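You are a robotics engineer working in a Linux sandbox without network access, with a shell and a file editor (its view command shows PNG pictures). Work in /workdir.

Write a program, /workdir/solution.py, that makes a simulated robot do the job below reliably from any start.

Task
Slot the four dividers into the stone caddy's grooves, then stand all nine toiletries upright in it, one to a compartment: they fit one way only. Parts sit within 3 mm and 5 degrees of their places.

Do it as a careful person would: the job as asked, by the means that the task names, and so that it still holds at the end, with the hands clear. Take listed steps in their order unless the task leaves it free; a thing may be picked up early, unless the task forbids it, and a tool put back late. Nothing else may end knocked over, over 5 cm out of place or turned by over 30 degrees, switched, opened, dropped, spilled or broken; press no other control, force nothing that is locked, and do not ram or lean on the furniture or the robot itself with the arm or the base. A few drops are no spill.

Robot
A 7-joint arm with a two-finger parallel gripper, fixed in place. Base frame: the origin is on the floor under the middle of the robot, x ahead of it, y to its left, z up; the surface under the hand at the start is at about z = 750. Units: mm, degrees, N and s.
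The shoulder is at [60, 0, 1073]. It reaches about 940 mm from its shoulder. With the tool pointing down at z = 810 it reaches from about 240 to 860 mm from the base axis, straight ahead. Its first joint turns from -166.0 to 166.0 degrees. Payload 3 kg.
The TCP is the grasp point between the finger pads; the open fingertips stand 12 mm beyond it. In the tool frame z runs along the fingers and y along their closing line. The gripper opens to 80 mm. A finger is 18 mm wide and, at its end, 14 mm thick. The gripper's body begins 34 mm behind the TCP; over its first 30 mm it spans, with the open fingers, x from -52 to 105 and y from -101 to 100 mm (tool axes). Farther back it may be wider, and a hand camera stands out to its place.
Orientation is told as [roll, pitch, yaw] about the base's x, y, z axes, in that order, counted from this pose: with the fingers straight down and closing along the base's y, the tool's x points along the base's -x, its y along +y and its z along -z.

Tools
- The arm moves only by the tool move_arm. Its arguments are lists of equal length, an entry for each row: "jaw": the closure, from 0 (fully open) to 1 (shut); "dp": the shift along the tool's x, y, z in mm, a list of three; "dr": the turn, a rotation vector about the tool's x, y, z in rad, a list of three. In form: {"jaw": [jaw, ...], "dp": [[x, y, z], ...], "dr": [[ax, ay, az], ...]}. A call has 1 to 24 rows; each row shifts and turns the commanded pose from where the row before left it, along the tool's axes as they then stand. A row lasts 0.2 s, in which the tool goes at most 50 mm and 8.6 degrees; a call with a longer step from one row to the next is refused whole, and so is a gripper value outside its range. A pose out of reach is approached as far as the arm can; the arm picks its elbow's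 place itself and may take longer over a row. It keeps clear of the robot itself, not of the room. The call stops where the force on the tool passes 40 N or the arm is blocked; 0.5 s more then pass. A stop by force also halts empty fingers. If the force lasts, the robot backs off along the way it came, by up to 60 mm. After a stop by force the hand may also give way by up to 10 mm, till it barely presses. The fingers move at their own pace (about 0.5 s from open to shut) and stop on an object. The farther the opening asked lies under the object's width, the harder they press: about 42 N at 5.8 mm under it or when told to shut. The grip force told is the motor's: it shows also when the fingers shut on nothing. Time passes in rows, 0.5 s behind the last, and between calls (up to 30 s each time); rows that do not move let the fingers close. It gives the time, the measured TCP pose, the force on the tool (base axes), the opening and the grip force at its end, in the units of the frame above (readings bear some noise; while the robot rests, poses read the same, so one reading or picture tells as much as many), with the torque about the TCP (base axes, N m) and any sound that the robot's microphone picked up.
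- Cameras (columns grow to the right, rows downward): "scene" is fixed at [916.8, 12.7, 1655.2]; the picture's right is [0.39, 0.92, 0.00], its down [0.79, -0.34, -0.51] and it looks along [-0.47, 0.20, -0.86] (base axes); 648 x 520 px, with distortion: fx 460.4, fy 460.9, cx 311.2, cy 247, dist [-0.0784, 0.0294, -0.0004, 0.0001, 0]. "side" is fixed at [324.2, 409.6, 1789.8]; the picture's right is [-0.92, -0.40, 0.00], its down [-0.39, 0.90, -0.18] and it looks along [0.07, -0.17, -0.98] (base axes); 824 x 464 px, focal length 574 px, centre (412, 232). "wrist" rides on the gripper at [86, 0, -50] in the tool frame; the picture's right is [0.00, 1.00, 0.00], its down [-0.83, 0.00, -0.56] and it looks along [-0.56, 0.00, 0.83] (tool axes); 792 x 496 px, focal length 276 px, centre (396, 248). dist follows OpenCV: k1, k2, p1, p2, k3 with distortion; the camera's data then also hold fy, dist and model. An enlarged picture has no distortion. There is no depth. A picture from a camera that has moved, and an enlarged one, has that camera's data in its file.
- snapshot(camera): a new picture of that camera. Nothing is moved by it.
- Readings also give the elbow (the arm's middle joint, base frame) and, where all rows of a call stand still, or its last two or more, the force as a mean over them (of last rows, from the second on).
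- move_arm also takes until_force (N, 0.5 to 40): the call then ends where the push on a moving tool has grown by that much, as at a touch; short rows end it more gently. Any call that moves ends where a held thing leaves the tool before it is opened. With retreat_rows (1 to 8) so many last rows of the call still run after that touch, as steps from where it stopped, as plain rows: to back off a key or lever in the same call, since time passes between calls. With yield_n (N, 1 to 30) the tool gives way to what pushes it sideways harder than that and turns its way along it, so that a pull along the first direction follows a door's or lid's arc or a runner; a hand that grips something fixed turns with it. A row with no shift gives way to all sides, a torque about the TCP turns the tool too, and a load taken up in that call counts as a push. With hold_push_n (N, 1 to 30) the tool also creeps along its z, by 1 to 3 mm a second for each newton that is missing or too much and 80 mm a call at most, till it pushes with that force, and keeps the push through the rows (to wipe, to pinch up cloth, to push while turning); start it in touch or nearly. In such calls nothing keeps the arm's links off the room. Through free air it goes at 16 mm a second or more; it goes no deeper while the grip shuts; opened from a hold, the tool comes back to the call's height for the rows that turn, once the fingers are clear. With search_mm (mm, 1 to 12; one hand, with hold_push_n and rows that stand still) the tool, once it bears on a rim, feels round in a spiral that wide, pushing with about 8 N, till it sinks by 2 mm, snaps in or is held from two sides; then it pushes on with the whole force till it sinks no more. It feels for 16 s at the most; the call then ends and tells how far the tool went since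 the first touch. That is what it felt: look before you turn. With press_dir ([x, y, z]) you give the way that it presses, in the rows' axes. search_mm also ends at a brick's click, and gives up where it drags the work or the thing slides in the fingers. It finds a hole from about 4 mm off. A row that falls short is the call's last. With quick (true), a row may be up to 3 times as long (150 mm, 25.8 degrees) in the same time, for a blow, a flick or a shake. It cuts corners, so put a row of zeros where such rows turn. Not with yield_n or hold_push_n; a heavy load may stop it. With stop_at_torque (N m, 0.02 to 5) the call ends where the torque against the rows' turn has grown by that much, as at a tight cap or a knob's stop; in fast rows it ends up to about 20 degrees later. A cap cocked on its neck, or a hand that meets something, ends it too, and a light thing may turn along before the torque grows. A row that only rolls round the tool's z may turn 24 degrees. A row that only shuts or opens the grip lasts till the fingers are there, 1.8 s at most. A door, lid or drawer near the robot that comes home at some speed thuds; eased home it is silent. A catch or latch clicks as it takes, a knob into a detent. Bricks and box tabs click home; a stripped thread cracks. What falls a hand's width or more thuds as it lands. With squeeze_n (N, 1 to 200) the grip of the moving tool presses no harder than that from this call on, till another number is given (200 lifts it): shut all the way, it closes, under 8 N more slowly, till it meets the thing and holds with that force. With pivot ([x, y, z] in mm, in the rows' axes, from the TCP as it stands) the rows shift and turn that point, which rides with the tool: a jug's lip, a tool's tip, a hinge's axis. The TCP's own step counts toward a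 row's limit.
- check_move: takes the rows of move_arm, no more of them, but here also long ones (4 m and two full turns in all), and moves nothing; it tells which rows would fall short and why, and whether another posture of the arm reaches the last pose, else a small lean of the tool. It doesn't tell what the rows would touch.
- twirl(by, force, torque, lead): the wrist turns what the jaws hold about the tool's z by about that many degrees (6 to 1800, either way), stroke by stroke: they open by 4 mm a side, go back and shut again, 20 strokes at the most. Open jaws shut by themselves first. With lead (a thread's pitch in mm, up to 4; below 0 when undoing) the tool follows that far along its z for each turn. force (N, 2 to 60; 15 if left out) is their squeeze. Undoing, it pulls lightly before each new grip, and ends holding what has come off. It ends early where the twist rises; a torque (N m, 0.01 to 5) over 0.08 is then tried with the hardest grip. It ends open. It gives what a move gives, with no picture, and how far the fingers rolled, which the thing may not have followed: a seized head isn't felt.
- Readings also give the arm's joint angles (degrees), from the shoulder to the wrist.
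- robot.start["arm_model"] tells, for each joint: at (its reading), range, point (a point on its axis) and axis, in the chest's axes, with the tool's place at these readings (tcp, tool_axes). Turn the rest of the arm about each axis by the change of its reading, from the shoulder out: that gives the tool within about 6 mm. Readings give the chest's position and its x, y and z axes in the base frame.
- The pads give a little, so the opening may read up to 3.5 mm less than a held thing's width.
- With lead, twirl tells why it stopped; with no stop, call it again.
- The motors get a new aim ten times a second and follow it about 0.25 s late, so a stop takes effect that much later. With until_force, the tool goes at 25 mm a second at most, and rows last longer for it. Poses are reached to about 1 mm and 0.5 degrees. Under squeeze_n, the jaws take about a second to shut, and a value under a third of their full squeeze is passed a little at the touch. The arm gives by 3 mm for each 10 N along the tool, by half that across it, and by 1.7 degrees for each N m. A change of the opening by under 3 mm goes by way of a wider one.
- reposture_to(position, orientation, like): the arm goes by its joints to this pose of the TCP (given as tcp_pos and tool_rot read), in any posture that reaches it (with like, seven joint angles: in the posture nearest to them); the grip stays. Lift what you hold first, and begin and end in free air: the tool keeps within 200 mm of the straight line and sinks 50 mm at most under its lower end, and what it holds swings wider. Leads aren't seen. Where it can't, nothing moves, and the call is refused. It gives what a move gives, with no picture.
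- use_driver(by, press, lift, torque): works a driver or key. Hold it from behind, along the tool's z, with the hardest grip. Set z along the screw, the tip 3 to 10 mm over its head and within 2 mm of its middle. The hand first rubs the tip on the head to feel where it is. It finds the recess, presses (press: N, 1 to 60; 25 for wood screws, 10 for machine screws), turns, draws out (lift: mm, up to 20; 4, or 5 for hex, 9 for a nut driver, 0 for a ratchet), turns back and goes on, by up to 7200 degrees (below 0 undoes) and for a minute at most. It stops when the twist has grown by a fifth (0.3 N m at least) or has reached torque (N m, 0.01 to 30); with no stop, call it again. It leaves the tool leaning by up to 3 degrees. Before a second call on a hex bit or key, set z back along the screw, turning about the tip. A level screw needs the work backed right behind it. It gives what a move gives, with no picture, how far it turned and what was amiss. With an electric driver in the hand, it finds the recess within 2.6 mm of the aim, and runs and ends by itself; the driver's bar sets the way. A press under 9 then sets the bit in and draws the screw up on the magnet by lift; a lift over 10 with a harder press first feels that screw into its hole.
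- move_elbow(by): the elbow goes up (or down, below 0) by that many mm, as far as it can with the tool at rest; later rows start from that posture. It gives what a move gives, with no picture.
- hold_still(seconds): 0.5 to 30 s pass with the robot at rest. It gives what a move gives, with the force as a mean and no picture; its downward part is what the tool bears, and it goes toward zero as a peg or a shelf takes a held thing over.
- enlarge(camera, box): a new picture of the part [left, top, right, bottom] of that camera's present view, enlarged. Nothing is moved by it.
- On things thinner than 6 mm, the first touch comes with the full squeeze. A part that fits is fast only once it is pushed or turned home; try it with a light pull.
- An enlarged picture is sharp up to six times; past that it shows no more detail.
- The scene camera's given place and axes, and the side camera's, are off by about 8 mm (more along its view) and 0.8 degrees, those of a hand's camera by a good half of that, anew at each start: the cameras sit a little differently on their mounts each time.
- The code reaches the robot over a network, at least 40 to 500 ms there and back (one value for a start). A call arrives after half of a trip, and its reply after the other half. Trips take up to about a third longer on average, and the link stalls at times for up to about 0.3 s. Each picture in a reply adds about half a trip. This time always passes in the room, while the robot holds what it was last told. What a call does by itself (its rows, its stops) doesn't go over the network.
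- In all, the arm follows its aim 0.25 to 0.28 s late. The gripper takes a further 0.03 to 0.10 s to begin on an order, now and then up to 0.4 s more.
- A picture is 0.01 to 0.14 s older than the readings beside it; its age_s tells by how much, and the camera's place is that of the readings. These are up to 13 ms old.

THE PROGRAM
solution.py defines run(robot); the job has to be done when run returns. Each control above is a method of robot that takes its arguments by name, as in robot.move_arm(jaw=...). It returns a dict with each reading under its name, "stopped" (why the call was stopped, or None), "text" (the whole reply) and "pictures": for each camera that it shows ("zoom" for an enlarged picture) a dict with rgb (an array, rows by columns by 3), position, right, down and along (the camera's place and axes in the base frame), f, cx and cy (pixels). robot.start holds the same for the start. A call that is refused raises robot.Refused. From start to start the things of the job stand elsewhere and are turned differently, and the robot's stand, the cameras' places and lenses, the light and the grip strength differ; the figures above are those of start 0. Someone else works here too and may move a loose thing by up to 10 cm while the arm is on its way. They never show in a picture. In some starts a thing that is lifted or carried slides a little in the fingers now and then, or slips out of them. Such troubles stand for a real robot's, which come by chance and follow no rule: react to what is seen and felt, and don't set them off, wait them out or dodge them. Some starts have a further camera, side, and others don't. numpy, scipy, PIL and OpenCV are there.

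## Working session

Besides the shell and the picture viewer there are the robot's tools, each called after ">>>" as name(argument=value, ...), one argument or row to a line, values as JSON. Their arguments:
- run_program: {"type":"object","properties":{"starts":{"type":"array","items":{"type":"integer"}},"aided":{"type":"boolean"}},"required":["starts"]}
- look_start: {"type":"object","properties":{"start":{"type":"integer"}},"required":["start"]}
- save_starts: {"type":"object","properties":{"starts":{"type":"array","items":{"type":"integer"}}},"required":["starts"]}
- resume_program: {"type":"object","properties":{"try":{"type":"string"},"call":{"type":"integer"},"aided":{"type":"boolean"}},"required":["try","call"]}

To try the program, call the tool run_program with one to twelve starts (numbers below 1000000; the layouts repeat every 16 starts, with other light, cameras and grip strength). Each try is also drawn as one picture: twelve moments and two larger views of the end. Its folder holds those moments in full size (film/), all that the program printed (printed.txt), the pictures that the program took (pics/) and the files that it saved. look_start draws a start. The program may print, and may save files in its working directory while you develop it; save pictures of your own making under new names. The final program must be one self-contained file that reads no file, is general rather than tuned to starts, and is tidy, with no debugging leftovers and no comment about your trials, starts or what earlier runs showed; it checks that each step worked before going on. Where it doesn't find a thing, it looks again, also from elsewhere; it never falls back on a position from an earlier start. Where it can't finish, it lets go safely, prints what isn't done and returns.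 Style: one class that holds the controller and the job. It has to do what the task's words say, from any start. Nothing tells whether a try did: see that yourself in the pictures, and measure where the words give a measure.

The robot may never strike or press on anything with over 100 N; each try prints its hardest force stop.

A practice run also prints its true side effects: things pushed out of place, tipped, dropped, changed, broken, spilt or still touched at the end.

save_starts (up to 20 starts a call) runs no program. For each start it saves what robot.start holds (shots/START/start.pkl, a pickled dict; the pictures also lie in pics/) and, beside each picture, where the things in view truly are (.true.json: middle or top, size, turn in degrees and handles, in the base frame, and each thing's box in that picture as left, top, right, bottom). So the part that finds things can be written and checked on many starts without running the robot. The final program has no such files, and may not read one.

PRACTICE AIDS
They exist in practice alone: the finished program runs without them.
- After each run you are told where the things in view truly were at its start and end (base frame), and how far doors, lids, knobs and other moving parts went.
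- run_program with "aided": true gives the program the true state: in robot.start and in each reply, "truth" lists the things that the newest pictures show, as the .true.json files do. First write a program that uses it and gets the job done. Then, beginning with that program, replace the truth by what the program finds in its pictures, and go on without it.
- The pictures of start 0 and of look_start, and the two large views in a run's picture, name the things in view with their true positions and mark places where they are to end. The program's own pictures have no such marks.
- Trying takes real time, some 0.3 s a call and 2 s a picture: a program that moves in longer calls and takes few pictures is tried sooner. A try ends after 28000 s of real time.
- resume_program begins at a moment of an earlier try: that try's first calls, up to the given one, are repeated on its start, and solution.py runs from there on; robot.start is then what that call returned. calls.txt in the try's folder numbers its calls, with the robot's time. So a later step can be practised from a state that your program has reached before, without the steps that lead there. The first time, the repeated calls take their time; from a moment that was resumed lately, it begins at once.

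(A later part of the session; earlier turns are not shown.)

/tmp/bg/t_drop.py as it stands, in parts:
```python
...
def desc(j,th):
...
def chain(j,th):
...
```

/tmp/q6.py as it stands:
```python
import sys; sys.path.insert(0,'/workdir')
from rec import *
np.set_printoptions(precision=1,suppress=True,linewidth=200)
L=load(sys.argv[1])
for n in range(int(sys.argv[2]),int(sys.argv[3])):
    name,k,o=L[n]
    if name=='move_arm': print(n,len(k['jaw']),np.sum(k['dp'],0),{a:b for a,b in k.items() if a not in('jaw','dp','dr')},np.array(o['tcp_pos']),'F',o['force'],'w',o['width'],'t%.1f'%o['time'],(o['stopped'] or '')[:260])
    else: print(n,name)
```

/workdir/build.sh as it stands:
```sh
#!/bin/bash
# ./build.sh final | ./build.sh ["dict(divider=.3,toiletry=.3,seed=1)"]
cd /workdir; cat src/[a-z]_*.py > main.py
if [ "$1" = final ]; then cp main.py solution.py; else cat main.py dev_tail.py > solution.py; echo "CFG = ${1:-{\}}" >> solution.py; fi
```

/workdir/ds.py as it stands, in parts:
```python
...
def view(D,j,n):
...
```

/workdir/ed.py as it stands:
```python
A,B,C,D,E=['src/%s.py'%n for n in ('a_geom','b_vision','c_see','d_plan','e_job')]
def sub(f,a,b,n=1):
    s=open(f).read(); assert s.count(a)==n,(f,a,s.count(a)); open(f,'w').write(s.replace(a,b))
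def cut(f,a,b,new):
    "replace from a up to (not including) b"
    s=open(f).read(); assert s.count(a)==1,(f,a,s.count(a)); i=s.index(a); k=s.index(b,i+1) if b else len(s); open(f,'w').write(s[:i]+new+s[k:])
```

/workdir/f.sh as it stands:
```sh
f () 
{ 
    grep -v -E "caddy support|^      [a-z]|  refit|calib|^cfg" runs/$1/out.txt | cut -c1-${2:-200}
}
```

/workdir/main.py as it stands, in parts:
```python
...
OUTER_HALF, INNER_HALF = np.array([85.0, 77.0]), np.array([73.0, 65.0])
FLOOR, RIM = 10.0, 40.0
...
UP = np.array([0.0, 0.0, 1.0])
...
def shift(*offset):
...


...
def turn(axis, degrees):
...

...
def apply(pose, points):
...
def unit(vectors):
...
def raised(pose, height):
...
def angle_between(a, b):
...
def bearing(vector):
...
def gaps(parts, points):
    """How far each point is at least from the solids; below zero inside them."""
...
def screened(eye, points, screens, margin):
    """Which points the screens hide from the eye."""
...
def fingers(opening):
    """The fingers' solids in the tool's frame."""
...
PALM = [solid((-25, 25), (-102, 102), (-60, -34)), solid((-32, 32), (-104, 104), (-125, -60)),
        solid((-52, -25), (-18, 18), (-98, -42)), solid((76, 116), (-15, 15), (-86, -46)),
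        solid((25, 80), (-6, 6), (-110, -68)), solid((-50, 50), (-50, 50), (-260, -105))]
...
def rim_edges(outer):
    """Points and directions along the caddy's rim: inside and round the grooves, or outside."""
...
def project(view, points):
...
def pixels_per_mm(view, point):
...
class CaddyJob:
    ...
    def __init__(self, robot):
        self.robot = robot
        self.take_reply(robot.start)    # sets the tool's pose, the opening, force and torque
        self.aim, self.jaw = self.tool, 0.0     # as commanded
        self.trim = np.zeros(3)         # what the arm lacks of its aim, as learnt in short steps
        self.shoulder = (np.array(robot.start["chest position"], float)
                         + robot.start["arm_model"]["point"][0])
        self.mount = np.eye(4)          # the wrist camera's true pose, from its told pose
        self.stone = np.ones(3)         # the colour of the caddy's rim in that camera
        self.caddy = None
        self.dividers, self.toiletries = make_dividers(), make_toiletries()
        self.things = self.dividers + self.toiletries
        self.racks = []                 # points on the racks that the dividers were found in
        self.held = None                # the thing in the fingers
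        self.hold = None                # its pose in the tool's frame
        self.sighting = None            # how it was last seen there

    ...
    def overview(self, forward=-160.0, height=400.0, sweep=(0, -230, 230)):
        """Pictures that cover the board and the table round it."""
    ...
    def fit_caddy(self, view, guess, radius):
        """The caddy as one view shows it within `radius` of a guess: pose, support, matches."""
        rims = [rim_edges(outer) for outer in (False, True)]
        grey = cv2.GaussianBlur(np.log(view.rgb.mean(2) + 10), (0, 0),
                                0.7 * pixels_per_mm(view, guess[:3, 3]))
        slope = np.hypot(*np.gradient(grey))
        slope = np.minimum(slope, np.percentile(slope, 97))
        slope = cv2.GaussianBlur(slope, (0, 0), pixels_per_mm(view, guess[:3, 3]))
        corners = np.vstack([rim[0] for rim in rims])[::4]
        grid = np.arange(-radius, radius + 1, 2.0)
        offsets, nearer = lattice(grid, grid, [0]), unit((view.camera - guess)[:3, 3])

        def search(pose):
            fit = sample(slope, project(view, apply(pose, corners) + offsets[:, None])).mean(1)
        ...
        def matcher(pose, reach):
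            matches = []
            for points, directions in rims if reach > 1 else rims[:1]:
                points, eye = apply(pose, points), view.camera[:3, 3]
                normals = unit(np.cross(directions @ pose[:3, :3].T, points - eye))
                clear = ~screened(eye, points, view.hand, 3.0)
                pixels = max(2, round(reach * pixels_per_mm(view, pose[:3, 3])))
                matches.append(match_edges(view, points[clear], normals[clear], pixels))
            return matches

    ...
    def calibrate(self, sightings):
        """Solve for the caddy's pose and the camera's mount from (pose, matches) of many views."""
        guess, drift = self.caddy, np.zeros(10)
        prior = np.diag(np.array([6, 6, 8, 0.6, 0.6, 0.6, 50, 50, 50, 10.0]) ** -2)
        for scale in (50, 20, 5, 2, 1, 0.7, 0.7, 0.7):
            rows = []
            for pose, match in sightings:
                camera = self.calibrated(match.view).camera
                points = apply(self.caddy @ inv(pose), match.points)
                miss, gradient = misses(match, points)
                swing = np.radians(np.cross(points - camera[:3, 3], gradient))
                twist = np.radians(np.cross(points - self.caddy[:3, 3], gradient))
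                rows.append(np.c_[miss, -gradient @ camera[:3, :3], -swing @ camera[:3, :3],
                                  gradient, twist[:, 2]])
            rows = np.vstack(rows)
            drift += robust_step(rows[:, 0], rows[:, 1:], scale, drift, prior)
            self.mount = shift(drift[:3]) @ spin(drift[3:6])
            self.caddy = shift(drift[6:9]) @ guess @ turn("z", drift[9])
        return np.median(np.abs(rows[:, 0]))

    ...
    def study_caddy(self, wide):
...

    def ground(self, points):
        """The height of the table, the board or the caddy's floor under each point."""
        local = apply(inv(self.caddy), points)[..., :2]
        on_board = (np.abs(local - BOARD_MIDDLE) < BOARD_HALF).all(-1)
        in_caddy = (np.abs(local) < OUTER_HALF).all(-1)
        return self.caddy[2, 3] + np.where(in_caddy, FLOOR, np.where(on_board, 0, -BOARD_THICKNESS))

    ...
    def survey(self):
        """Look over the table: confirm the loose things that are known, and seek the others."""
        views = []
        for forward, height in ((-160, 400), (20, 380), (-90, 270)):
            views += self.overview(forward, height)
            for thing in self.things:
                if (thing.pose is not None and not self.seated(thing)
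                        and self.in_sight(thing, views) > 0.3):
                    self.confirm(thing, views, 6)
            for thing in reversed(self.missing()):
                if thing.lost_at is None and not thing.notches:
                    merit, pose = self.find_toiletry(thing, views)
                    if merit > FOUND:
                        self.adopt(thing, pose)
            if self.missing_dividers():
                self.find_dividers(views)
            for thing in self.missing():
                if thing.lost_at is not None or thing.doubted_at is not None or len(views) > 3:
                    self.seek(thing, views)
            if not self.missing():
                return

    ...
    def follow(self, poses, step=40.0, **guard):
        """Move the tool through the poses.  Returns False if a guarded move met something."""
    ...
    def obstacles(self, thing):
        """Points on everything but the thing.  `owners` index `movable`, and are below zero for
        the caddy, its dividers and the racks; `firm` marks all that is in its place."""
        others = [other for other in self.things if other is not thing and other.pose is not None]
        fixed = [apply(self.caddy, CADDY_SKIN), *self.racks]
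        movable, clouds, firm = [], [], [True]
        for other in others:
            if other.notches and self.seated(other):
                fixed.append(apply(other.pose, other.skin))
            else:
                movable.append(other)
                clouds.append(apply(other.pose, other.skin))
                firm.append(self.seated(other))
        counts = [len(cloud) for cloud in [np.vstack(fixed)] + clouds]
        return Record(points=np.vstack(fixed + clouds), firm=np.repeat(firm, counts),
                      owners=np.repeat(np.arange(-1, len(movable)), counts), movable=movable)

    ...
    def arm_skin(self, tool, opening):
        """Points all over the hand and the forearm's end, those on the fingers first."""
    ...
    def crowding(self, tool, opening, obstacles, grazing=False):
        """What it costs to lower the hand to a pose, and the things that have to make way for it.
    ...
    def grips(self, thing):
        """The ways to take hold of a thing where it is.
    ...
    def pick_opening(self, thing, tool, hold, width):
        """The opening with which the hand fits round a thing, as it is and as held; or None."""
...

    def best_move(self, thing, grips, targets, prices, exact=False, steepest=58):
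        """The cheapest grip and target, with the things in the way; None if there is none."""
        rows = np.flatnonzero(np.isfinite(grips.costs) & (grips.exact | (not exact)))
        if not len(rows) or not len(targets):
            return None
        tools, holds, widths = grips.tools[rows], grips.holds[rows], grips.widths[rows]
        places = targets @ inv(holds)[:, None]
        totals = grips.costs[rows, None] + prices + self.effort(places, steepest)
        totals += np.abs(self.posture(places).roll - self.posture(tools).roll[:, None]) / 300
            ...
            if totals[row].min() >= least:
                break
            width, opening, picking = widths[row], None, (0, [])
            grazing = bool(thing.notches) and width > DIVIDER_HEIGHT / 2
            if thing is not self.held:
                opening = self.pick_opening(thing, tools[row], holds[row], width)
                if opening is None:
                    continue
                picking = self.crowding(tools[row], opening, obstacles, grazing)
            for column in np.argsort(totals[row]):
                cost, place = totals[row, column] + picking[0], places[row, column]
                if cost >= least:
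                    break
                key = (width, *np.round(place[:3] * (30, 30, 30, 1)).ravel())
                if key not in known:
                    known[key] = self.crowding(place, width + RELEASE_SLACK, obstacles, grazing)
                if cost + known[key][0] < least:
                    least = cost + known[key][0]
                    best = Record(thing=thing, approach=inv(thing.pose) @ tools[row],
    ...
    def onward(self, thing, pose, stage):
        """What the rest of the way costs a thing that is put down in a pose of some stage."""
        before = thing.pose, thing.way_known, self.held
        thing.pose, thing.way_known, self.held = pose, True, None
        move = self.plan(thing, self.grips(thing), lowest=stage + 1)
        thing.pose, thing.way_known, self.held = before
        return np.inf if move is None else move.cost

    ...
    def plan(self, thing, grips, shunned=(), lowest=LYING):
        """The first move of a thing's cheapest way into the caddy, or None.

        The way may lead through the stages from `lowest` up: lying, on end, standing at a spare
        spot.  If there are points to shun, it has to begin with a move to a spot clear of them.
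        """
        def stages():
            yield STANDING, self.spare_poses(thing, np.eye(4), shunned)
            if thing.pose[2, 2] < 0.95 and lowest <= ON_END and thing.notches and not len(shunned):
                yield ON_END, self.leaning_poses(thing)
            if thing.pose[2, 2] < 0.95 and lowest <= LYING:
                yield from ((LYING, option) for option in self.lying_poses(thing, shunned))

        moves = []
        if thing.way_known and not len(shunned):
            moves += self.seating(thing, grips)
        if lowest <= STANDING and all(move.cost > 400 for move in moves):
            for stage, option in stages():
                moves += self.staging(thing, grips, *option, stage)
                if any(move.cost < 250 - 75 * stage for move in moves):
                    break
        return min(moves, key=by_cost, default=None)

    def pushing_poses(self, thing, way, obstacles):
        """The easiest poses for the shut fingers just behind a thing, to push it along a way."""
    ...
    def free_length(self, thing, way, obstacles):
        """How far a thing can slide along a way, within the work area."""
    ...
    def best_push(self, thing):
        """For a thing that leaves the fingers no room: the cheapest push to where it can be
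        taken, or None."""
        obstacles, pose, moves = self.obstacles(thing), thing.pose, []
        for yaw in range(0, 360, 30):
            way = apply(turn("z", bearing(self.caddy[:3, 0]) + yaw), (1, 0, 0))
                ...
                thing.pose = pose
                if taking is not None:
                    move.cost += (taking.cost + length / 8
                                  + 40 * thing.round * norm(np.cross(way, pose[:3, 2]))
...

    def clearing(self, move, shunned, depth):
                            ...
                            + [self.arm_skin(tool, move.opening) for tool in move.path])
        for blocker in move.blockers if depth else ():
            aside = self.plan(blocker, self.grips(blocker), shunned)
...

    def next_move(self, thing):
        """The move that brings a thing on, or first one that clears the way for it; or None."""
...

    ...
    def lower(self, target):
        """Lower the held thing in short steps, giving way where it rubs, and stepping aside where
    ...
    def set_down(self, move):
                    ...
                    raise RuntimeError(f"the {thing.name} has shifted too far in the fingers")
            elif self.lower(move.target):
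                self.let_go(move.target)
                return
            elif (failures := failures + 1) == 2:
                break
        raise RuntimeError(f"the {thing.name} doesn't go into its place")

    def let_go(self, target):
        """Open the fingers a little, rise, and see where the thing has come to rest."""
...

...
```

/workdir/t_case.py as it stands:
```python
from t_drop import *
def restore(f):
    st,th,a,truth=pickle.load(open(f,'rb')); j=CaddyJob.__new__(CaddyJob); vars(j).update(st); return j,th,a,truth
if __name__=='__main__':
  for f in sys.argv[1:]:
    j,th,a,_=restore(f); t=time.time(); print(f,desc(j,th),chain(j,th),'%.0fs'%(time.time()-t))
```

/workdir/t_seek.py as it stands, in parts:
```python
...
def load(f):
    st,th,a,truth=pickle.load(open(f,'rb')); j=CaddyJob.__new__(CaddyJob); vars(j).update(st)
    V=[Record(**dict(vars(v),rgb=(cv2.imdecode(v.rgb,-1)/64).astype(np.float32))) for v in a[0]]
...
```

View /workdir/v/m.png

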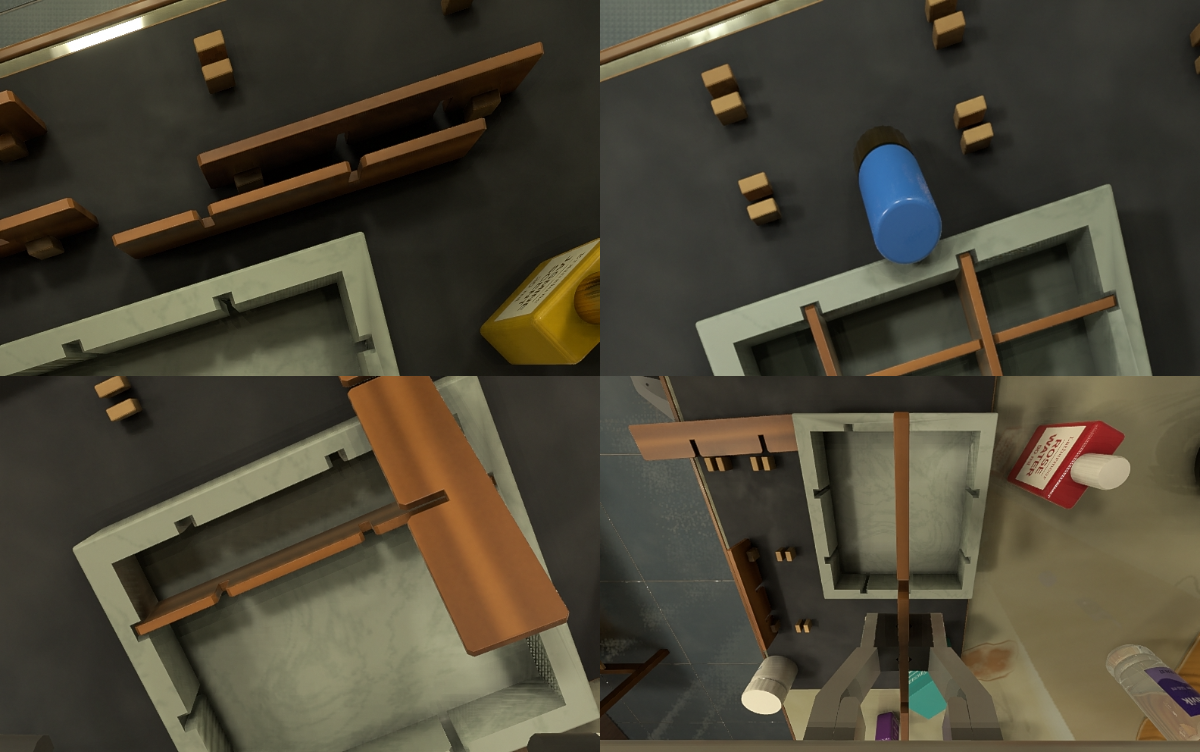

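```bash
cd /workdir; grep -h -E "closely (long|short) divider (True|False) guess \[[^]]* (77\.1|69\.1)\]" runs/01[89]*/out.txt runs/02*/out.txt -H | sed -E 's/runs\/([0-9]+)_start([0-9]+)\/out.txt:#[0-9]+ p[0-9]+ t[0-9]+ +closely /\1 \2 /; s/tilt.*-> /-> /; s/ERR.*//; s/divider//' | cut -c1-110; . ./f.sh; f 026_start130 170 | grep -E "MOVE|Setback|lower F|INJ" | sed -n '12,34p' | cut -c1-150; grep -n "^def \|^class " /dev/null; python3 /tmp/q6.py 026_start142 318 327 2>/dev/null | cut -c1-170
```

```text
018 76 long  True guess [-84.4 -50.   77.1] -> [-81.6 -50.2  76.9] tilt 90.1 yaw 0.5 
025 117 long  True guess [-84.4 -50.   77.1] -> [-82.9 -50.5  77.7] tilt 90.0 yaw -179.7 
025 117 short  True guess [-50.  -77.2  69.1] -> [-50.1 -75.5  69.6] tilt 90.0 yaw 90.2 
025 121 short  True guess [ 50.  -77.2  69.1] -> [ 49.9 -73.3  68.5] tilt 90.1 yaw 90.4 
025 121 short  True guess [ 85.2 -50.   69.1] -> [ 82.6 -50.3  69.1] tilt 89.9 yaw -179.0 
025 122 long  True guess [ -0.  -76.4  77.1] -> [  0.7 -73.   76.9] tilt 90.2 yaw 91.2 
026 130 long  False guess [ 50.  -76.4  77.1] -> None True
026 130 short  True guess [  0.  -77.2  69.1] -> [ -0.3 -71.1  67.4] tilt 90.1 yaw -90.0 
026 142 long  True guess [ 50.  -76.4  77.1] -> [ 30.  -60.   61.6] tilt 76.2 yaw -67.0 
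026 142 long  True guess [-50.  -76.4  77.1] -> [-50.6 -60.1  60.8] tilt 90.4 yaw -90.3 
026 142 long  True guess [  0.  -76.4  77.1] -> [  0.8 -66.6  75.5] tilt 90.0 yaw 89.6 
Setback: the arm didn't get there (None).
#298 p85 t664 MOVE long divider to [-350.  -75.   -9.] up 1.0 cost 166.7 tilt 10/10 w 4/40 tcp [75.5 -0.  26. ] cpu 7
#329 p92 t735 MOVE hair oil bottle to [-305.  105.   -9.] up 1.0 cost 37.2 tilt 10/10 w 20/32 tcp [  0.   0. 113.] cpu 2
#359 p97 t783 MOVE long divider to [ 0.  9. 10.] up 1.0 cost 1.5 tilt 10/10 w 4/16 tcp [ 0. -0. 26.] cpu 0
#404 p102 t860 MOVE long divider to [  0. -35.  10.] up 1.0 cost 5.3 tilt 0/0 w 4/16 tcp [ 0.  0. 26.] cpu 0
#447 p107 t925 MOVE soap carton to [-335. -105.   -9.] up 1.0 cost 30.3 tilt 0/0 w 51/63 tcp [ 0. -0. 58.] cpu 1
#479 p112 t982 MOVE short divider to [39.  0. 10.] up 1.0 cost 1.3 tilt 0/0 w 4/16 tcp [-14.  -0.  26.] cpu 0
   INJECTED SLIP at row 6 w 0.0
Setback: the short divider slipped out of the fingers.
#513 p122 t1043 MOVE short divider to [-15.  -77.2  69.1] up 0.0 cost 111.3 tilt 49/26 w 30/42 tcp [-35.  -11.5  15. ] cpu 4
#555 p133 t1123 MOVE short divider to [125. -75.   0.] up 1.0 cost 67.2 tilt 53/37 w 4/24 tcp [-35.   0.  26.] cpu 4
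#584 p138 t1180 MOVE short divider to [39.  0. 10.] up 1.0 cost 3.7 tilt 0/0 w 4/16 tcp [-14.  -0.  26.] cpu 0
#644 p142 t1273   lower False steps 41 off [ 7.2  1.4 31.2] F [ 2.3 -0.2 -0.1] maxlat 4.2 maxT 0.22 HOPS [((30.0), [0.9, 0.5, 5.0], [-0.22, 0.01, 0.01
#695 p146 t1344   lower False steps 41 off [ 8.1  0.9 28.6] F [ 0.2 -0.7  1.3] maxlat 1.5 maxT 0.25 HOPS [((28.6), [0.1, -0.0, 4.1], [-0.17, -0.04, -0
Setback: the short divider doesn't go into its place.
#717 p152 t1378 MOVE short divider to [39.  0. 10.] up 1.0 cost 3.7 tilt 0/0 w 4/16 tcp [-14.   0.  26.] cpu 0
#777 p156 t1468   lower False steps 42 off [ 6.2  1.  30. ] F [ 0.1  0.1 -0.2] maxlat 1.8 maxT 0.32 HOPS [((29.8), [-0.4, 0.1, 3.8], [-0.17, -0.02, -0
#824 p159 t1534   lower False steps 40 off [ 7.7  1.1 30.4] F [ 0.3 -0.1 -0. ] maxlat 0.9 maxT 0.28 HOPS [((29.6), [0.9, -0.2, 5.7], [-0.25, -0.02, 0.
Setback: the short divider doesn't go into its place.
#853 p169 t1587 MOVE short divider to [39.  0. 10.] up 1.0 cost 1.5 tilt 0/0 w 4/16 tcp [-14.   0.  26.] cpu 0
#915 p176 t1687   lower False steps 38 off [ 8.1  2.  31.9] F [-0.3  0.1 -0.1] maxlat 1.5 maxT 0.20 HOPS [((30.6), [-0.9, -0.2, 3.9], [-0.18, 0.01, -0
#962 p179 t1753   lower False steps 40 off [ 7.4  1.6 29.3] F [ 0.7 -0.5  0.7] maxlat 2.7 maxT 0.24 HOPS [((29.5), [-0.8, 0.4, 5.6], [-0.24, 0.0, -0.0
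Setback: the short divider doesn't go into its place.
318 4 [ 0.7 -0.2  1.2] {} [669.5 281.2 862.5] F [0.4, 0.7, -0.1] w 40.1 t648.8 
319 4 [ 0.8 -0.2  1.2] {} [670.  282.2 861.1] F [0.0, -0.3, -0.1] w 40.1 t650.3 
320 4 [0.9 0.2 1.2] {} [670.  282.3 859.6] F [0.3, 0.0, -0.2] w 40.1 t651.8 
321 2 [0 0 0] {} [670.7 276.4 865.9] F [-1.0, -8.2, 13.5] w 18.1 t653.0 
322 2 [0 0 0] {} [670.8 273.6 868.8] F [-0.3, -0.6, 0.1] w 25.3 t655.0 
323 11 [-48.5   0.2 -62.6] {} [671.9 286.8 938.2] F [0.4, 0.0, 0.2] w 25.3 t657.9 
324 2 [0 0 0] {} [671.9 286.8 938.2] F [0.0, -0.1, -0.2] w 32.1 t659.2 
325 2 [0 0 0] {} [671.9 286.8 938.1] F [0.4, -0.2, -0.7] w 79.8 t660.8 
326 21 [  54.2   23.4 -148.4] {} [ 656.4  222.9 1091. ] F [0.7, 0.3, 0.3] w 79.8 t665.7 
```

```bash
cd /workdir; ./build.sh final; export OMP_NUM_THREADS=1; cat > /tmp/e.py <<'E'
import sys; sys.path.insert(0,'/workdir'); sys.path.insert(0,'/tmp')
from t_case import *
import collections
j,th,a,_=restore('runs/026_start129/close_62.pkl'); th=[t for t in j.dividers if t.pose is None][0]; th.pose=j.caddy@shift(-65.3,-103.5,0); th.way_known=True
m=j.plan(th,j.grips(th)); print('129',m and (m.cost,[(b.name,desc(j,b)) for b in m.blockers]))
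if m:
  sh=np.vstack([apply(m.target, m.thing.skin)]+[j.arm_skin(t,m.opening) for t in m.path])
  for b in m.blockers:
    x=j.plan(b,j.grips(b),sh); print('  ',b.name,x and (x.cost,[(c.name,desc(j,c)) for c in x.blockers]))
import glob
j,th,a,_=restore(sorted(glob.glob('runs/026_start131/plan_9*.pkl'))[-1]); ob=j.obstacles(th); g=j.grips(th); rows=[]
for t,h,w,c in zip(g.tools,g.holds,g.widths,g.costs):
    o=j.pick_opening(th,t,h,w) if np.isfinite(c) else None
    if o is None: continue
    P=j.arm_skin(t,o); near=apply(inv(t),ob.points[ob.owners<0]); rows.append((gaps(fingers(o)+PALM,near).min(),gaps(fingers(o-6)+PALM,near).min(),gaps(fingers(o),near).min(),(P[:,2]-j.ground(P)).min(),w,o,angle_between(t[:3,2],-UP)))
rows=np.array(sorted(rows,reverse=True)); print('131',desc(j,th)); print(rows[rows[:,3]>2.5][:5])
for yaw in range(0,360,30):
    way=apply(turn('z',bearing(j.caddy[:3,0])+yaw),(1,0,0)); L=j.free_length(th,way,ob); print(yaw,L,len(j.pushing_poses(th,way,ob)) if L>=10 else '-',end='; ')
E
python3 /tmp/e.py
```

```text
129 (np.float64(143.42195136045459), [('short divider', '[-100 -122   15] t0/90 y0')])
   short divider (np.float64(142.5670039685141), [('long divider', '[ -65 -104   15] t0/90 y-0')])
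131 [  35 -103   12] t90/107 y122
[[-0.6  0.5 -0.6  6.9 25.  37.  10. ]
 [-0.6  0.5 -0.6  6.9 25.  37.  10. ]
 [-0.9 -0.8 -0.9  6.7 25.  45.  10. ]
 [-0.9 -0.8 -0.9  6.7 25.  45.  10. ]
 [-1.5  1.5 -1.5  2.8 25.  37.  10. ]]
0 10 10; 30 10 16; 60 10 16; 90 5 -; 120 10 2; 150 15 16; 180 50 16; 210 65 0; 240 10 0; 270 5 -; 300 5 -; 330 5 -; 
```

```bash
cd /workdir; grep calib runs/026_start130/out.txt runs/026_start142/out.txt | cut -c1-140; . ./f.sh; f 026_start130 200 | grep -E "^#(29[0-9]|3[0-6][0-9]) " | grep -v survey | cut -c1-200; python3 - <<'E'
import pickle,cv2,numpy as np
R=[]
with open('runs/026_start130/rec.pkl','rb') as f:
    while True:
        try:R.append(pickle.load(f))
        except Exception:break
def P(R,a,b): return [cv2.resize(cv2.imdecode(list(R[n][2]['pictures'].values())[0]['rgb'],1)[...,::-1],(600,376)) for n in range(a,b+1) if R[n][2].get('pictures')]
a=P(R,500,513); b=P(R,538,555)
cv2.imwrite('v/m.png',np.hstack([a[-2],b[-2]]))
E
```

```text
runs/026_start130/out.txt:#14 p7 t35 calib 7 0.18 [ 4.4 -0.2  0.8] [310.1 694.8 757.8] 0.06
runs/026_start142/out.txt:#14 p7 t35 calib 7 0.17 [ 1.8 -0.8 -6.2] [710.6 272.2 757.9] -45.26
#292 p82 t651   closely long divider True guess [ 256.  -146.8    9.9] tilt 90.0 yaw -10.6 ERR [  4.3 -29.7  -4.3] ttilt 38 -> [ 251.4 -117.3   12.9] tilt 37.2 yaw -8.4 ERR [-0.4 -0.2 -1.3] ttilt 38 T
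#298 p85 t664 MOVE long divider to [-350.  -75.   -9.] up 1.0 cost 166.7 tilt 10/10 w 4/40 tcp [75.5 -0.  26. ] cpu 7
#311 p88 t692   grip 0.71 d [ 0. -0.  0.] [-0. -0.  0.] w 3.2 F [1.7 0.1 2.1]  -7.9 ERR [ -0.1  -0.6 -15.8] ttilt 16
#317 p91 t707   hold True 0.50 0.31 0.80 0.85 SLID [-0.1  0.1  0.8] [0.  0.1 0. ]  -90.0 ERR [ -0.4  -0.8 -14. ] ttilt 13
#325 p91 t728   lower True steps 5 off [-0.  -0.3  3.7] F [ 0.6 -2.6  6. ] maxlat 2.6 maxT 0.03  
#329 p92 t735 MOVE hair oil bottle to [-305.  105.   -9.] up 1.0 cost 37.2 tilt 10/10 w 20/32 tcp [  0.   0. 113.] cpu 2
#342 p95 t753   grip 0.73 d [-0.7 -0.2  0.2] [ 0.1  0.1 -0. ] w 19.5 F [-0.1 -0.   0.2]  28.9 ERR [ 0.1 -1.2 -1.2] ttilt 0
#345 p96 t759   hold True 0.66 0.65  29.7 ERR [-0.1  0.3 -1.1] ttilt 0
#355 p96 t777   lower True steps 8 off [ 0.  -0.2  0.1] F [ 0.2 -0.1  4.4] maxlat 0.5 maxT 0.03  
#359 p97 t783 MOVE long divider to [ 0.  9. 10.] up 1.0 cost 1.5 tilt 10/10 w 4/16 tcp [ 0. -0. 26.] cpu 0
```

View /workdir/v/m.png

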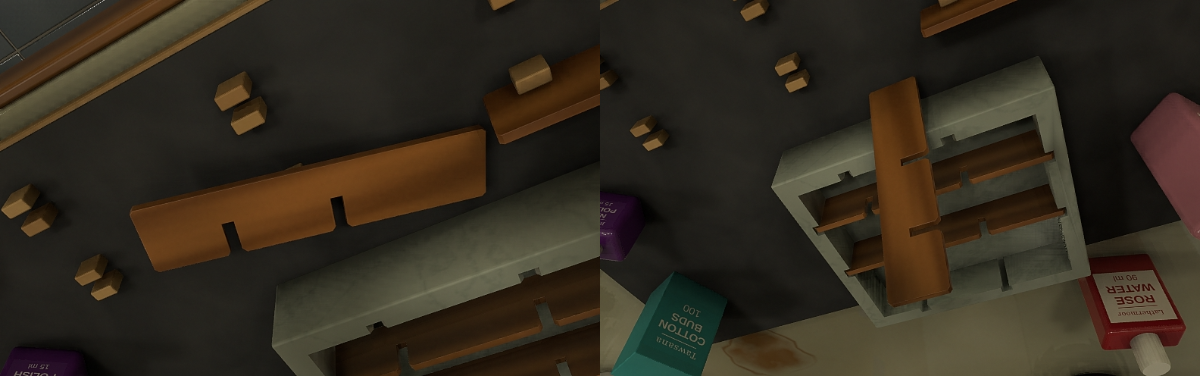

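```bash
cd /workdir; python3 - <<'E'
from ed import *
# 1 lean gently
sub(E,'''            elif self.lower(move.target):
                self.let_go(move.target)
''','''            elif self.lower(move.target):
                if thing.notches and abs(move.target[2, 0]) > 0.9:
                    self.lean_on_caddy()
                self.let_go(move.target)
''')
sub(E,'''    def let_go(self, target):''','''    def lean_on_caddy(self):
        """Bring a divider that stands on end into touch with the rim.  Left to topple onto it, it
        would kick its foot out."""
        face = unit(self.held.pose[:3, 1] * (1, 1, 0))
        inward = face * np.sign(face @ (self.caddy - self.held.pose)[:3, 3])
        self.follow([raised(self.aim, 3.5)])
        self.follow([shift(7 * inward) @ self.aim], 0.6, until_force=1.5)
        self.follow([raised(self.aim, -7)], 0.6, until_force=2)

    def let_go(self, target):''')
# 2 squaring
sub(D,'''    def best_move(self, thing, grips''','''    def shoves_caddy(self, thing, squared):
        """Whether squaring a thing up to a pose would drive it against the caddy's side."""
        now, then = (apply(inv(self.caddy) @ pose, thing.skin) for pose in (thing.pose, squared))
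        beside = (np.abs(now[:, :2]) > OUTER_HALF).any(1) & (now[:, 2] < RIM)
        within = (np.abs(then[:, :2]) < OUTER_HALF - 2).all(1) & (then[:, 2] < RIM - 4)
        return (beside & within).any()

    def best_move(self, thing, grips''')
sub(D,'''                picking = self.crowding(tools[row], opening, obstacles, grazing)
''','''                picking = self.crowding(tools[row], opening, obstacles, grazing)
                totals[row] += 220 * self.shoves_caddy(thing, tools[row] @ holds[row])
''')
# 3 caddy recheck
sub(C,'''                clear = ~screened(eye, points, view.hand, 3.0)''','''                clear = ~screened(eye, points, screens, 3.0)''')
sub(C,'''        rims = [rim_edges(outer) for outer in (False, True)]
''','''        rims = [rim_edges(outer) for outer in (False, True)]
        screens = view.hand + [(thing.pose, part) for thing in self.toiletries
                               if thing.pose is not None for part in thing.parts]
''')
sub(C,'''        guess, drift = self.caddy, np.zeros(10)
''','''        guess, drift, self.mount = self.caddy, np.zeros(10), np.eye(4)
''')
sub(C,'''    def ground(self, points):''','''    def check_caddy(self, view):
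        """Measure the caddy anew if a view shows it to have shifted.  What is in it goes along."""
        pose, support, _ = self.fit_caddy(view, self.caddy, 20)
        seen, known = (project(view, apply(one, rim_edges(True)[0])) for one in (pose, self.caddy))
        if support < 0.7 or norm((seen - known).mean(0)) < 2.5 * pixels_per_mm(view, pose[:3, 3]):
            return
        caddy, mount, stone, found = self.caddy, self.mount, self.stone, False
        seated = [thing for thing in self.things if self.seated(thing)]
        try:
            found = self.study_caddy(view)
        finally:
            self.mount, self.stone = self.mount if found else mount, stone
            self.caddy = self.caddy if found else caddy
        for thing in seated:
            thing.pose = self.caddy @ inv(caddy) @ thing.pose

    def ground(self, points):''')
sub(C,'''            views += self.overview(forward, height)
''','''            views += self.overview(forward, height)
            if len(views) == 3:
                self.check_caddy(views[0])
''')
# 4 waiting
sub(C,'''        self.held = None                # the thing in the fingers
''','''        self.waiting = []               # things for which the way is being cleared
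        self.held = None                # the thing in the fingers
''')
sub(D,'''            if other.notches and self.seated(other):
                fixed''','''            if other.notches and self.seated(other) or any(other is one for one in self.waiting):
                fixed''')
sub(D,'''are below zero for
        the caddy, its dividers and the racks; `firm`''','''are below zero for
        what has to stay, such as the caddy and its dividers; `firm`''')
sub(D,'''        before = thing.pose, thing.way_known, self.held
        thing.pose, thing.way_known, self.held = pose, True, None
''','''        before = thing.pose, thing.way_known, self.held, self.waiting
        thing.pose, thing.way_known, self.held, self.waiting = pose, True, None, []
''')
sub(D,'''        thing.pose, thing.way_known, self.held = before''','''        thing.pose, thing.way_known, self.held, self.waiting = before''')
cut(D,'''        for blocker in move.blockers if depth else ():''','''    def next_move''','''        self.waiting.append(move.thing)
        try:
            for blocker in move.blockers if depth else ():
                aside = self.plan(blocker, self.grips(blocker), shunned)
                first = self.clearing(aside, shunned, depth - 1)
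                if first is not None:
                    return first
        finally:
            self.waiting.pop()
        return None

''')
# 5 pushes that gain room
cut(D,'''                if taking is not None:
                    move.cost += (taking.cost''','''        return min(moves, key=by_cost, default=None)

    def clearing''','''                room = norm((obstacles.points - apply(move.target, thing.middle))[:, :2], axis=1)
                move.cost += (500 - 5 * min(room.min(), 50) if taking is None else taking.cost)
                move.cost += (length / 8 + 40 * thing.round * norm(np.cross(way, pose[:3, 2]))
                              + 40 * sum(unit(stroke) @ way > 0.8 for stroke in thing.strokes))
                moves.append(move)
''')
sub(D,'''the cheapest push to where it can be
        taken, or None."""''','''the cheapest push to where it can be
        taken, or else to where it has more room; or None."""''')
sub('t_case.py','vars(j).update(st);','vars(j).update(st); j.waiting=[];')
sub('t_seek.py','vars(j).update(st)','vars(j).update(st); j.waiting=[]')
E
./build.sh final; awk 'length>100' src/*.py; export OMP_NUM_THREADS=1; cat > /tmp/e.py <<'E'
import sys; sys.path.insert(0,'/workdir')
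from t_case import *
import glob
j,th,a,_=restore('runs/026_start129/close_62.pkl'); th=[t for t in j.dividers if t.pose is None][0]; th.pose=j.caddy@shift(-65.3,-103.5,0); th.way_known=True
t=time.time(); print('129',chain(j,th),time.time()-t,flush=True)
for f in ('runs/026_start130/plan_555.pkl','runs/026_start142/plan_309.pkl','runs/026_start142/plan_162.pkl'):
    j,th,a,_=restore(f); m=j.next_move(th); print(f,desc(j,th),m and (m.thing.name,round(m.cost),m.width,m.opening,j.shoves_caddy(th,m.path[0]@m.hold)),flush=True)
j,th,a,_=restore(sorted(glob.glob('runs/026_start131/plan_9*.pkl'))[-1]); t=time.time(); print('131',chain(j,th),time.time()-t)
E
cat > /tmp/g.py <<'E'
import sys,glob; sys.path.insert(0,'/workdir')
from t_seek import *
out=[]
for f in sorted(glob.glob('runs/02[346]*/seek_*.pkl')):
    j,th,V,_,T=load(f)
    if len(V)!=3: continue
    v=V[0]; pose,s,_=j.fit_caddy(v,j.caddy,20); a,b=(project(v,apply(o,rim_edges(True)[0])) for o in (pose,j.caddy))
    out.append('%s:%s n%d s%.2f d%.1f'%(f[14:17],f[23:-4],sum(j.seated(t) for t in j.things),s,norm((a-b).mean(0))/pixels_per_mm(v,pose[:3,3])))
print('; '.join(out))
out=[]
for f in sorted(glob.glob('runs/026*/close_*.pkl'))[::2]:
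    j,th,V,a,T=load(f)
    if norm(apply(inv(j.caddy)@a[0],th.middle)[:2])<50: out.append('n%d %s'%(sum(j.seated(t) for t in j.things),' '.join('%.2f'%j.fit_caddy(v,j.caddy,20)[1] for v in V[::2])))
print('; '.join(out))
E
(timeout 200 python3 /tmp/g.py > /tmp/g.txt 2>&1 &); timeout 240 python3 /tmp/e.py; cat /tmp/g.txt
```

```text
        what has to stay, such as the caddy and its dividers; `firm` marks all that is in its place."""
129 (True, ['scen:up', 'shor:up', 'up', 'seat']) 19.22599482536316
runs/026_start130/plan_555.pkl [  0 -71  67] t90/164 y-90 ('short divider', 96, np.float64(30.0), np.float64(42.0), np.False_)
runs/026_start142/plan_309.pkl [-51 -60  61] t90/137 y-90 ('long divider', 99, np.float64(30.0), np.float64(42.0), np.False_)
runs/026_start142/plan_162.pkl [ 30 -60  62] t76/135 y-67 ('long divider', 75, np.float64(4.0), np.float64(40.0), np.False_)
131 (False, ['DRAG', '[-45.  -0.   0.]', 'scen:up', 'rose:up', 'DRAG', '[20.  0.  0.]', 'DRAG', '[-20.  -0.   0.]', 'DRAG', '[20.  0.  0.]', 'DRAG', '[-20.  -0.   0.]', 'NOWAY [  -2 -105   12] t90/102 y122']) 100.9521005153656
100:145 n2 s1.00 d0.2; 100:749 n12 s0.81 d12.6; 102:284 n5 s0.98 d0.8; 102:555 n9 s0.94 d0.5; 105:462 n7 s0.99 d0.5; 108:428 n7 s0.99 d0.4; 108:468 n7 s0.98 d0.2; 109:375 n5 s0.97 d0.2; 128:401 n7 s0.98 d0.6; 128:566 n10 s0.90 d0.6; 128:685 n12 s0.77 d8.0; 129:54 n0 s0.95 d0.2; 130:1531 n2 s0.98 d13.6; 130:217 n0 s0.80 d0.3; 130:250 n0 s0.84 d0.2; 130:505 n2 s0.98 d0.3; 130:54 n0 s0.87 d0.3; 131:144 n2 s0.92 d0.6; 131:300 n4 s0.98 d0.5; 131:452 n5 s0.98 d0.4; 131:502 n5 s0.98 d0.5; 131:729 n9 s0.79 d17.1; 131:761 n10 s0.78 d20.9; 131:840 n11 s1.00 d0.2; 132:236 n4 s0.99 d0.9; 132:354 n6 s1.00 d0.9; 132:601 n10 s0.93 d0.8; 132:740 n11 s0.72 d14.5; 134:1058 n10 s0.97 d0.3; 134:1174 n10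 s0.96 d1.0; 134:1357 n12 s0.98 d1.1; 134:233 n4 s0.96 d0.7; 134:384 n6 s0.99 d0.7; 142:100 n1 s0.92 d0.5; 142:185 n1 s0.96 d1.4; 142:332 n1 s0.84 d3.8; 143:209 n2 s0.97 d0.3; 143:325 n3 s0.98 d0.3; 143:404 n4 s1.00 d0.9; 143:657 n9 s0.96 d1.0; 143:733 n10 s0.96 d1.0; 143:915 n12 s0.76 d9.8; 143:98 n1 s0.95 d0.3
n2 0.98 0.92; n2 0.93 0.97; n1 0.90 0.76
```

```bash
cd /workdir; wc -l src/*.py; awk 'length>100 {print FILENAME": "FNR": "$0}' src/*.py; grep -n "def check_caddy" -A45 src/*.py
```

```text
   350 src/a_geom.py
   311 src/b_vision.py
   680 src/c_see.py
   634 src/d_plan.py
   230 src/e_job.py
  2205 total
src/d_plan.py: 206:         what has to stay, such as the caddy and its dividers; `firm` marks all that is in its place."""
src/c_see.py:169:    def check_caddy(self, view):
src/c_see.py-170-        """Measure the caddy anew if a view shows it to have shifted.  What is in it goes along."""
src/c_see.py-171-        pose, support, _ = self.fit_caddy(view, self.caddy, 20)
src/c_see.py-172-        seen, known = (project(view, apply(one, rim_edges(True)[0])) for one in (pose, self.caddy))
src/c_see.py-173-        if support < 0.7 or norm((seen - known).mean(0)) < 2.5 * pixels_per_mm(view, pose[:3, 3]):
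src/c_see.py-174-            return
src/c_see.py-175-        caddy, mount, stone, found = self.caddy, self.mount, self.stone, False
src/c_see.py-176-        seated = [thing for thing in self.things if self.seated(thing)]
src/c_see.py-177-        try:
src/c_see.py-178-            found = self.study_caddy(view)
src/c_see.py-179-        finally:
src/c_see.py-180-            self.mount, self.stone = self.mount if found else mount, stone
src/c_see.py-181-            self.caddy = self.caddy if found else caddy
src/c_see.py-182-        for thing in seated:
src/c_see.py-183-            thing.pose = self.caddy @ inv(caddy) @ thing.pose
src/c_see.py-184-
src/c_see.py-185-    def ground(self, points):
src/c_see.py-186-        """The height of the table, the board or the caddy's floor under each point."""
src/c_see.py-187-        local = apply(inv(self.caddy), points)[..., :2]
src/c_see.py-188-        on_board = (np.abs(local - BOARD_MIDDLE) < BOARD_HALF).all(-1)
src/c_see.py-189-        in_caddy = (np.abs(local) < OUTER_HALF).all(-1)
src/c_see.py-190-        return self.caddy[2, 3] + np.where(in_caddy, FLOOR, np.where(on_board, 0, -BOARD_THICKNESS))
src/c_see.py-191-
src/c_see.py-192-    def screens(self, view, thing):
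src/c_see.py-193-        """What may hide a thing in a view, as (pose, solid)."""
src/c_see.py-194-        return (view.hand + [(self.caddy, wall) for wall in CADDY_WALLS]
src/c_see.py-195-                + [(other.pose, part) for other in self.things
src/c_see.py-196-                   if other is not thing and other.pose is not None for part in other.parts])
src/c_see.py-197-
src/c_see.py-198-    def fit_thing(self, thing, pose, views, spread, reaches, frame=None):
src/c_see.py-199-        """Fit a thing's outline: (merit from 0 to 1, pose).
src/c_see.py-200-
src/c_see.py-201-        `spread` is in the base's axes, or about the given frame.
src/c_see.py-202-        """
src/c_see.py-203-        screens = [self.screens(view, thing) for view in views]
src/c_see.py-204-
src/c_see.py-205-        def matcher(pose, reach):
src/c_see.py-206-            matches = []
src/c_see.py-207-            for view, around in zip(views, screens):
src/c_see.py-208-                scale = pixels_per_mm(view, pose[:3, 3])
src/c_see.py-209-                for part, points, normals in visible_outlines(view, thing, pose,
src/c_see.py-210-                                                              max(1.0, 3 / scale), around):
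src/c_see.py-211-                    if len(points):
src/c_see.py-212-                        matches.append(match_edges(view, points, normals,
src/c_see.py-213-                                                   max(2, round(reach * scale)), part.colour))
src/c_see.py-214-            return matches
```

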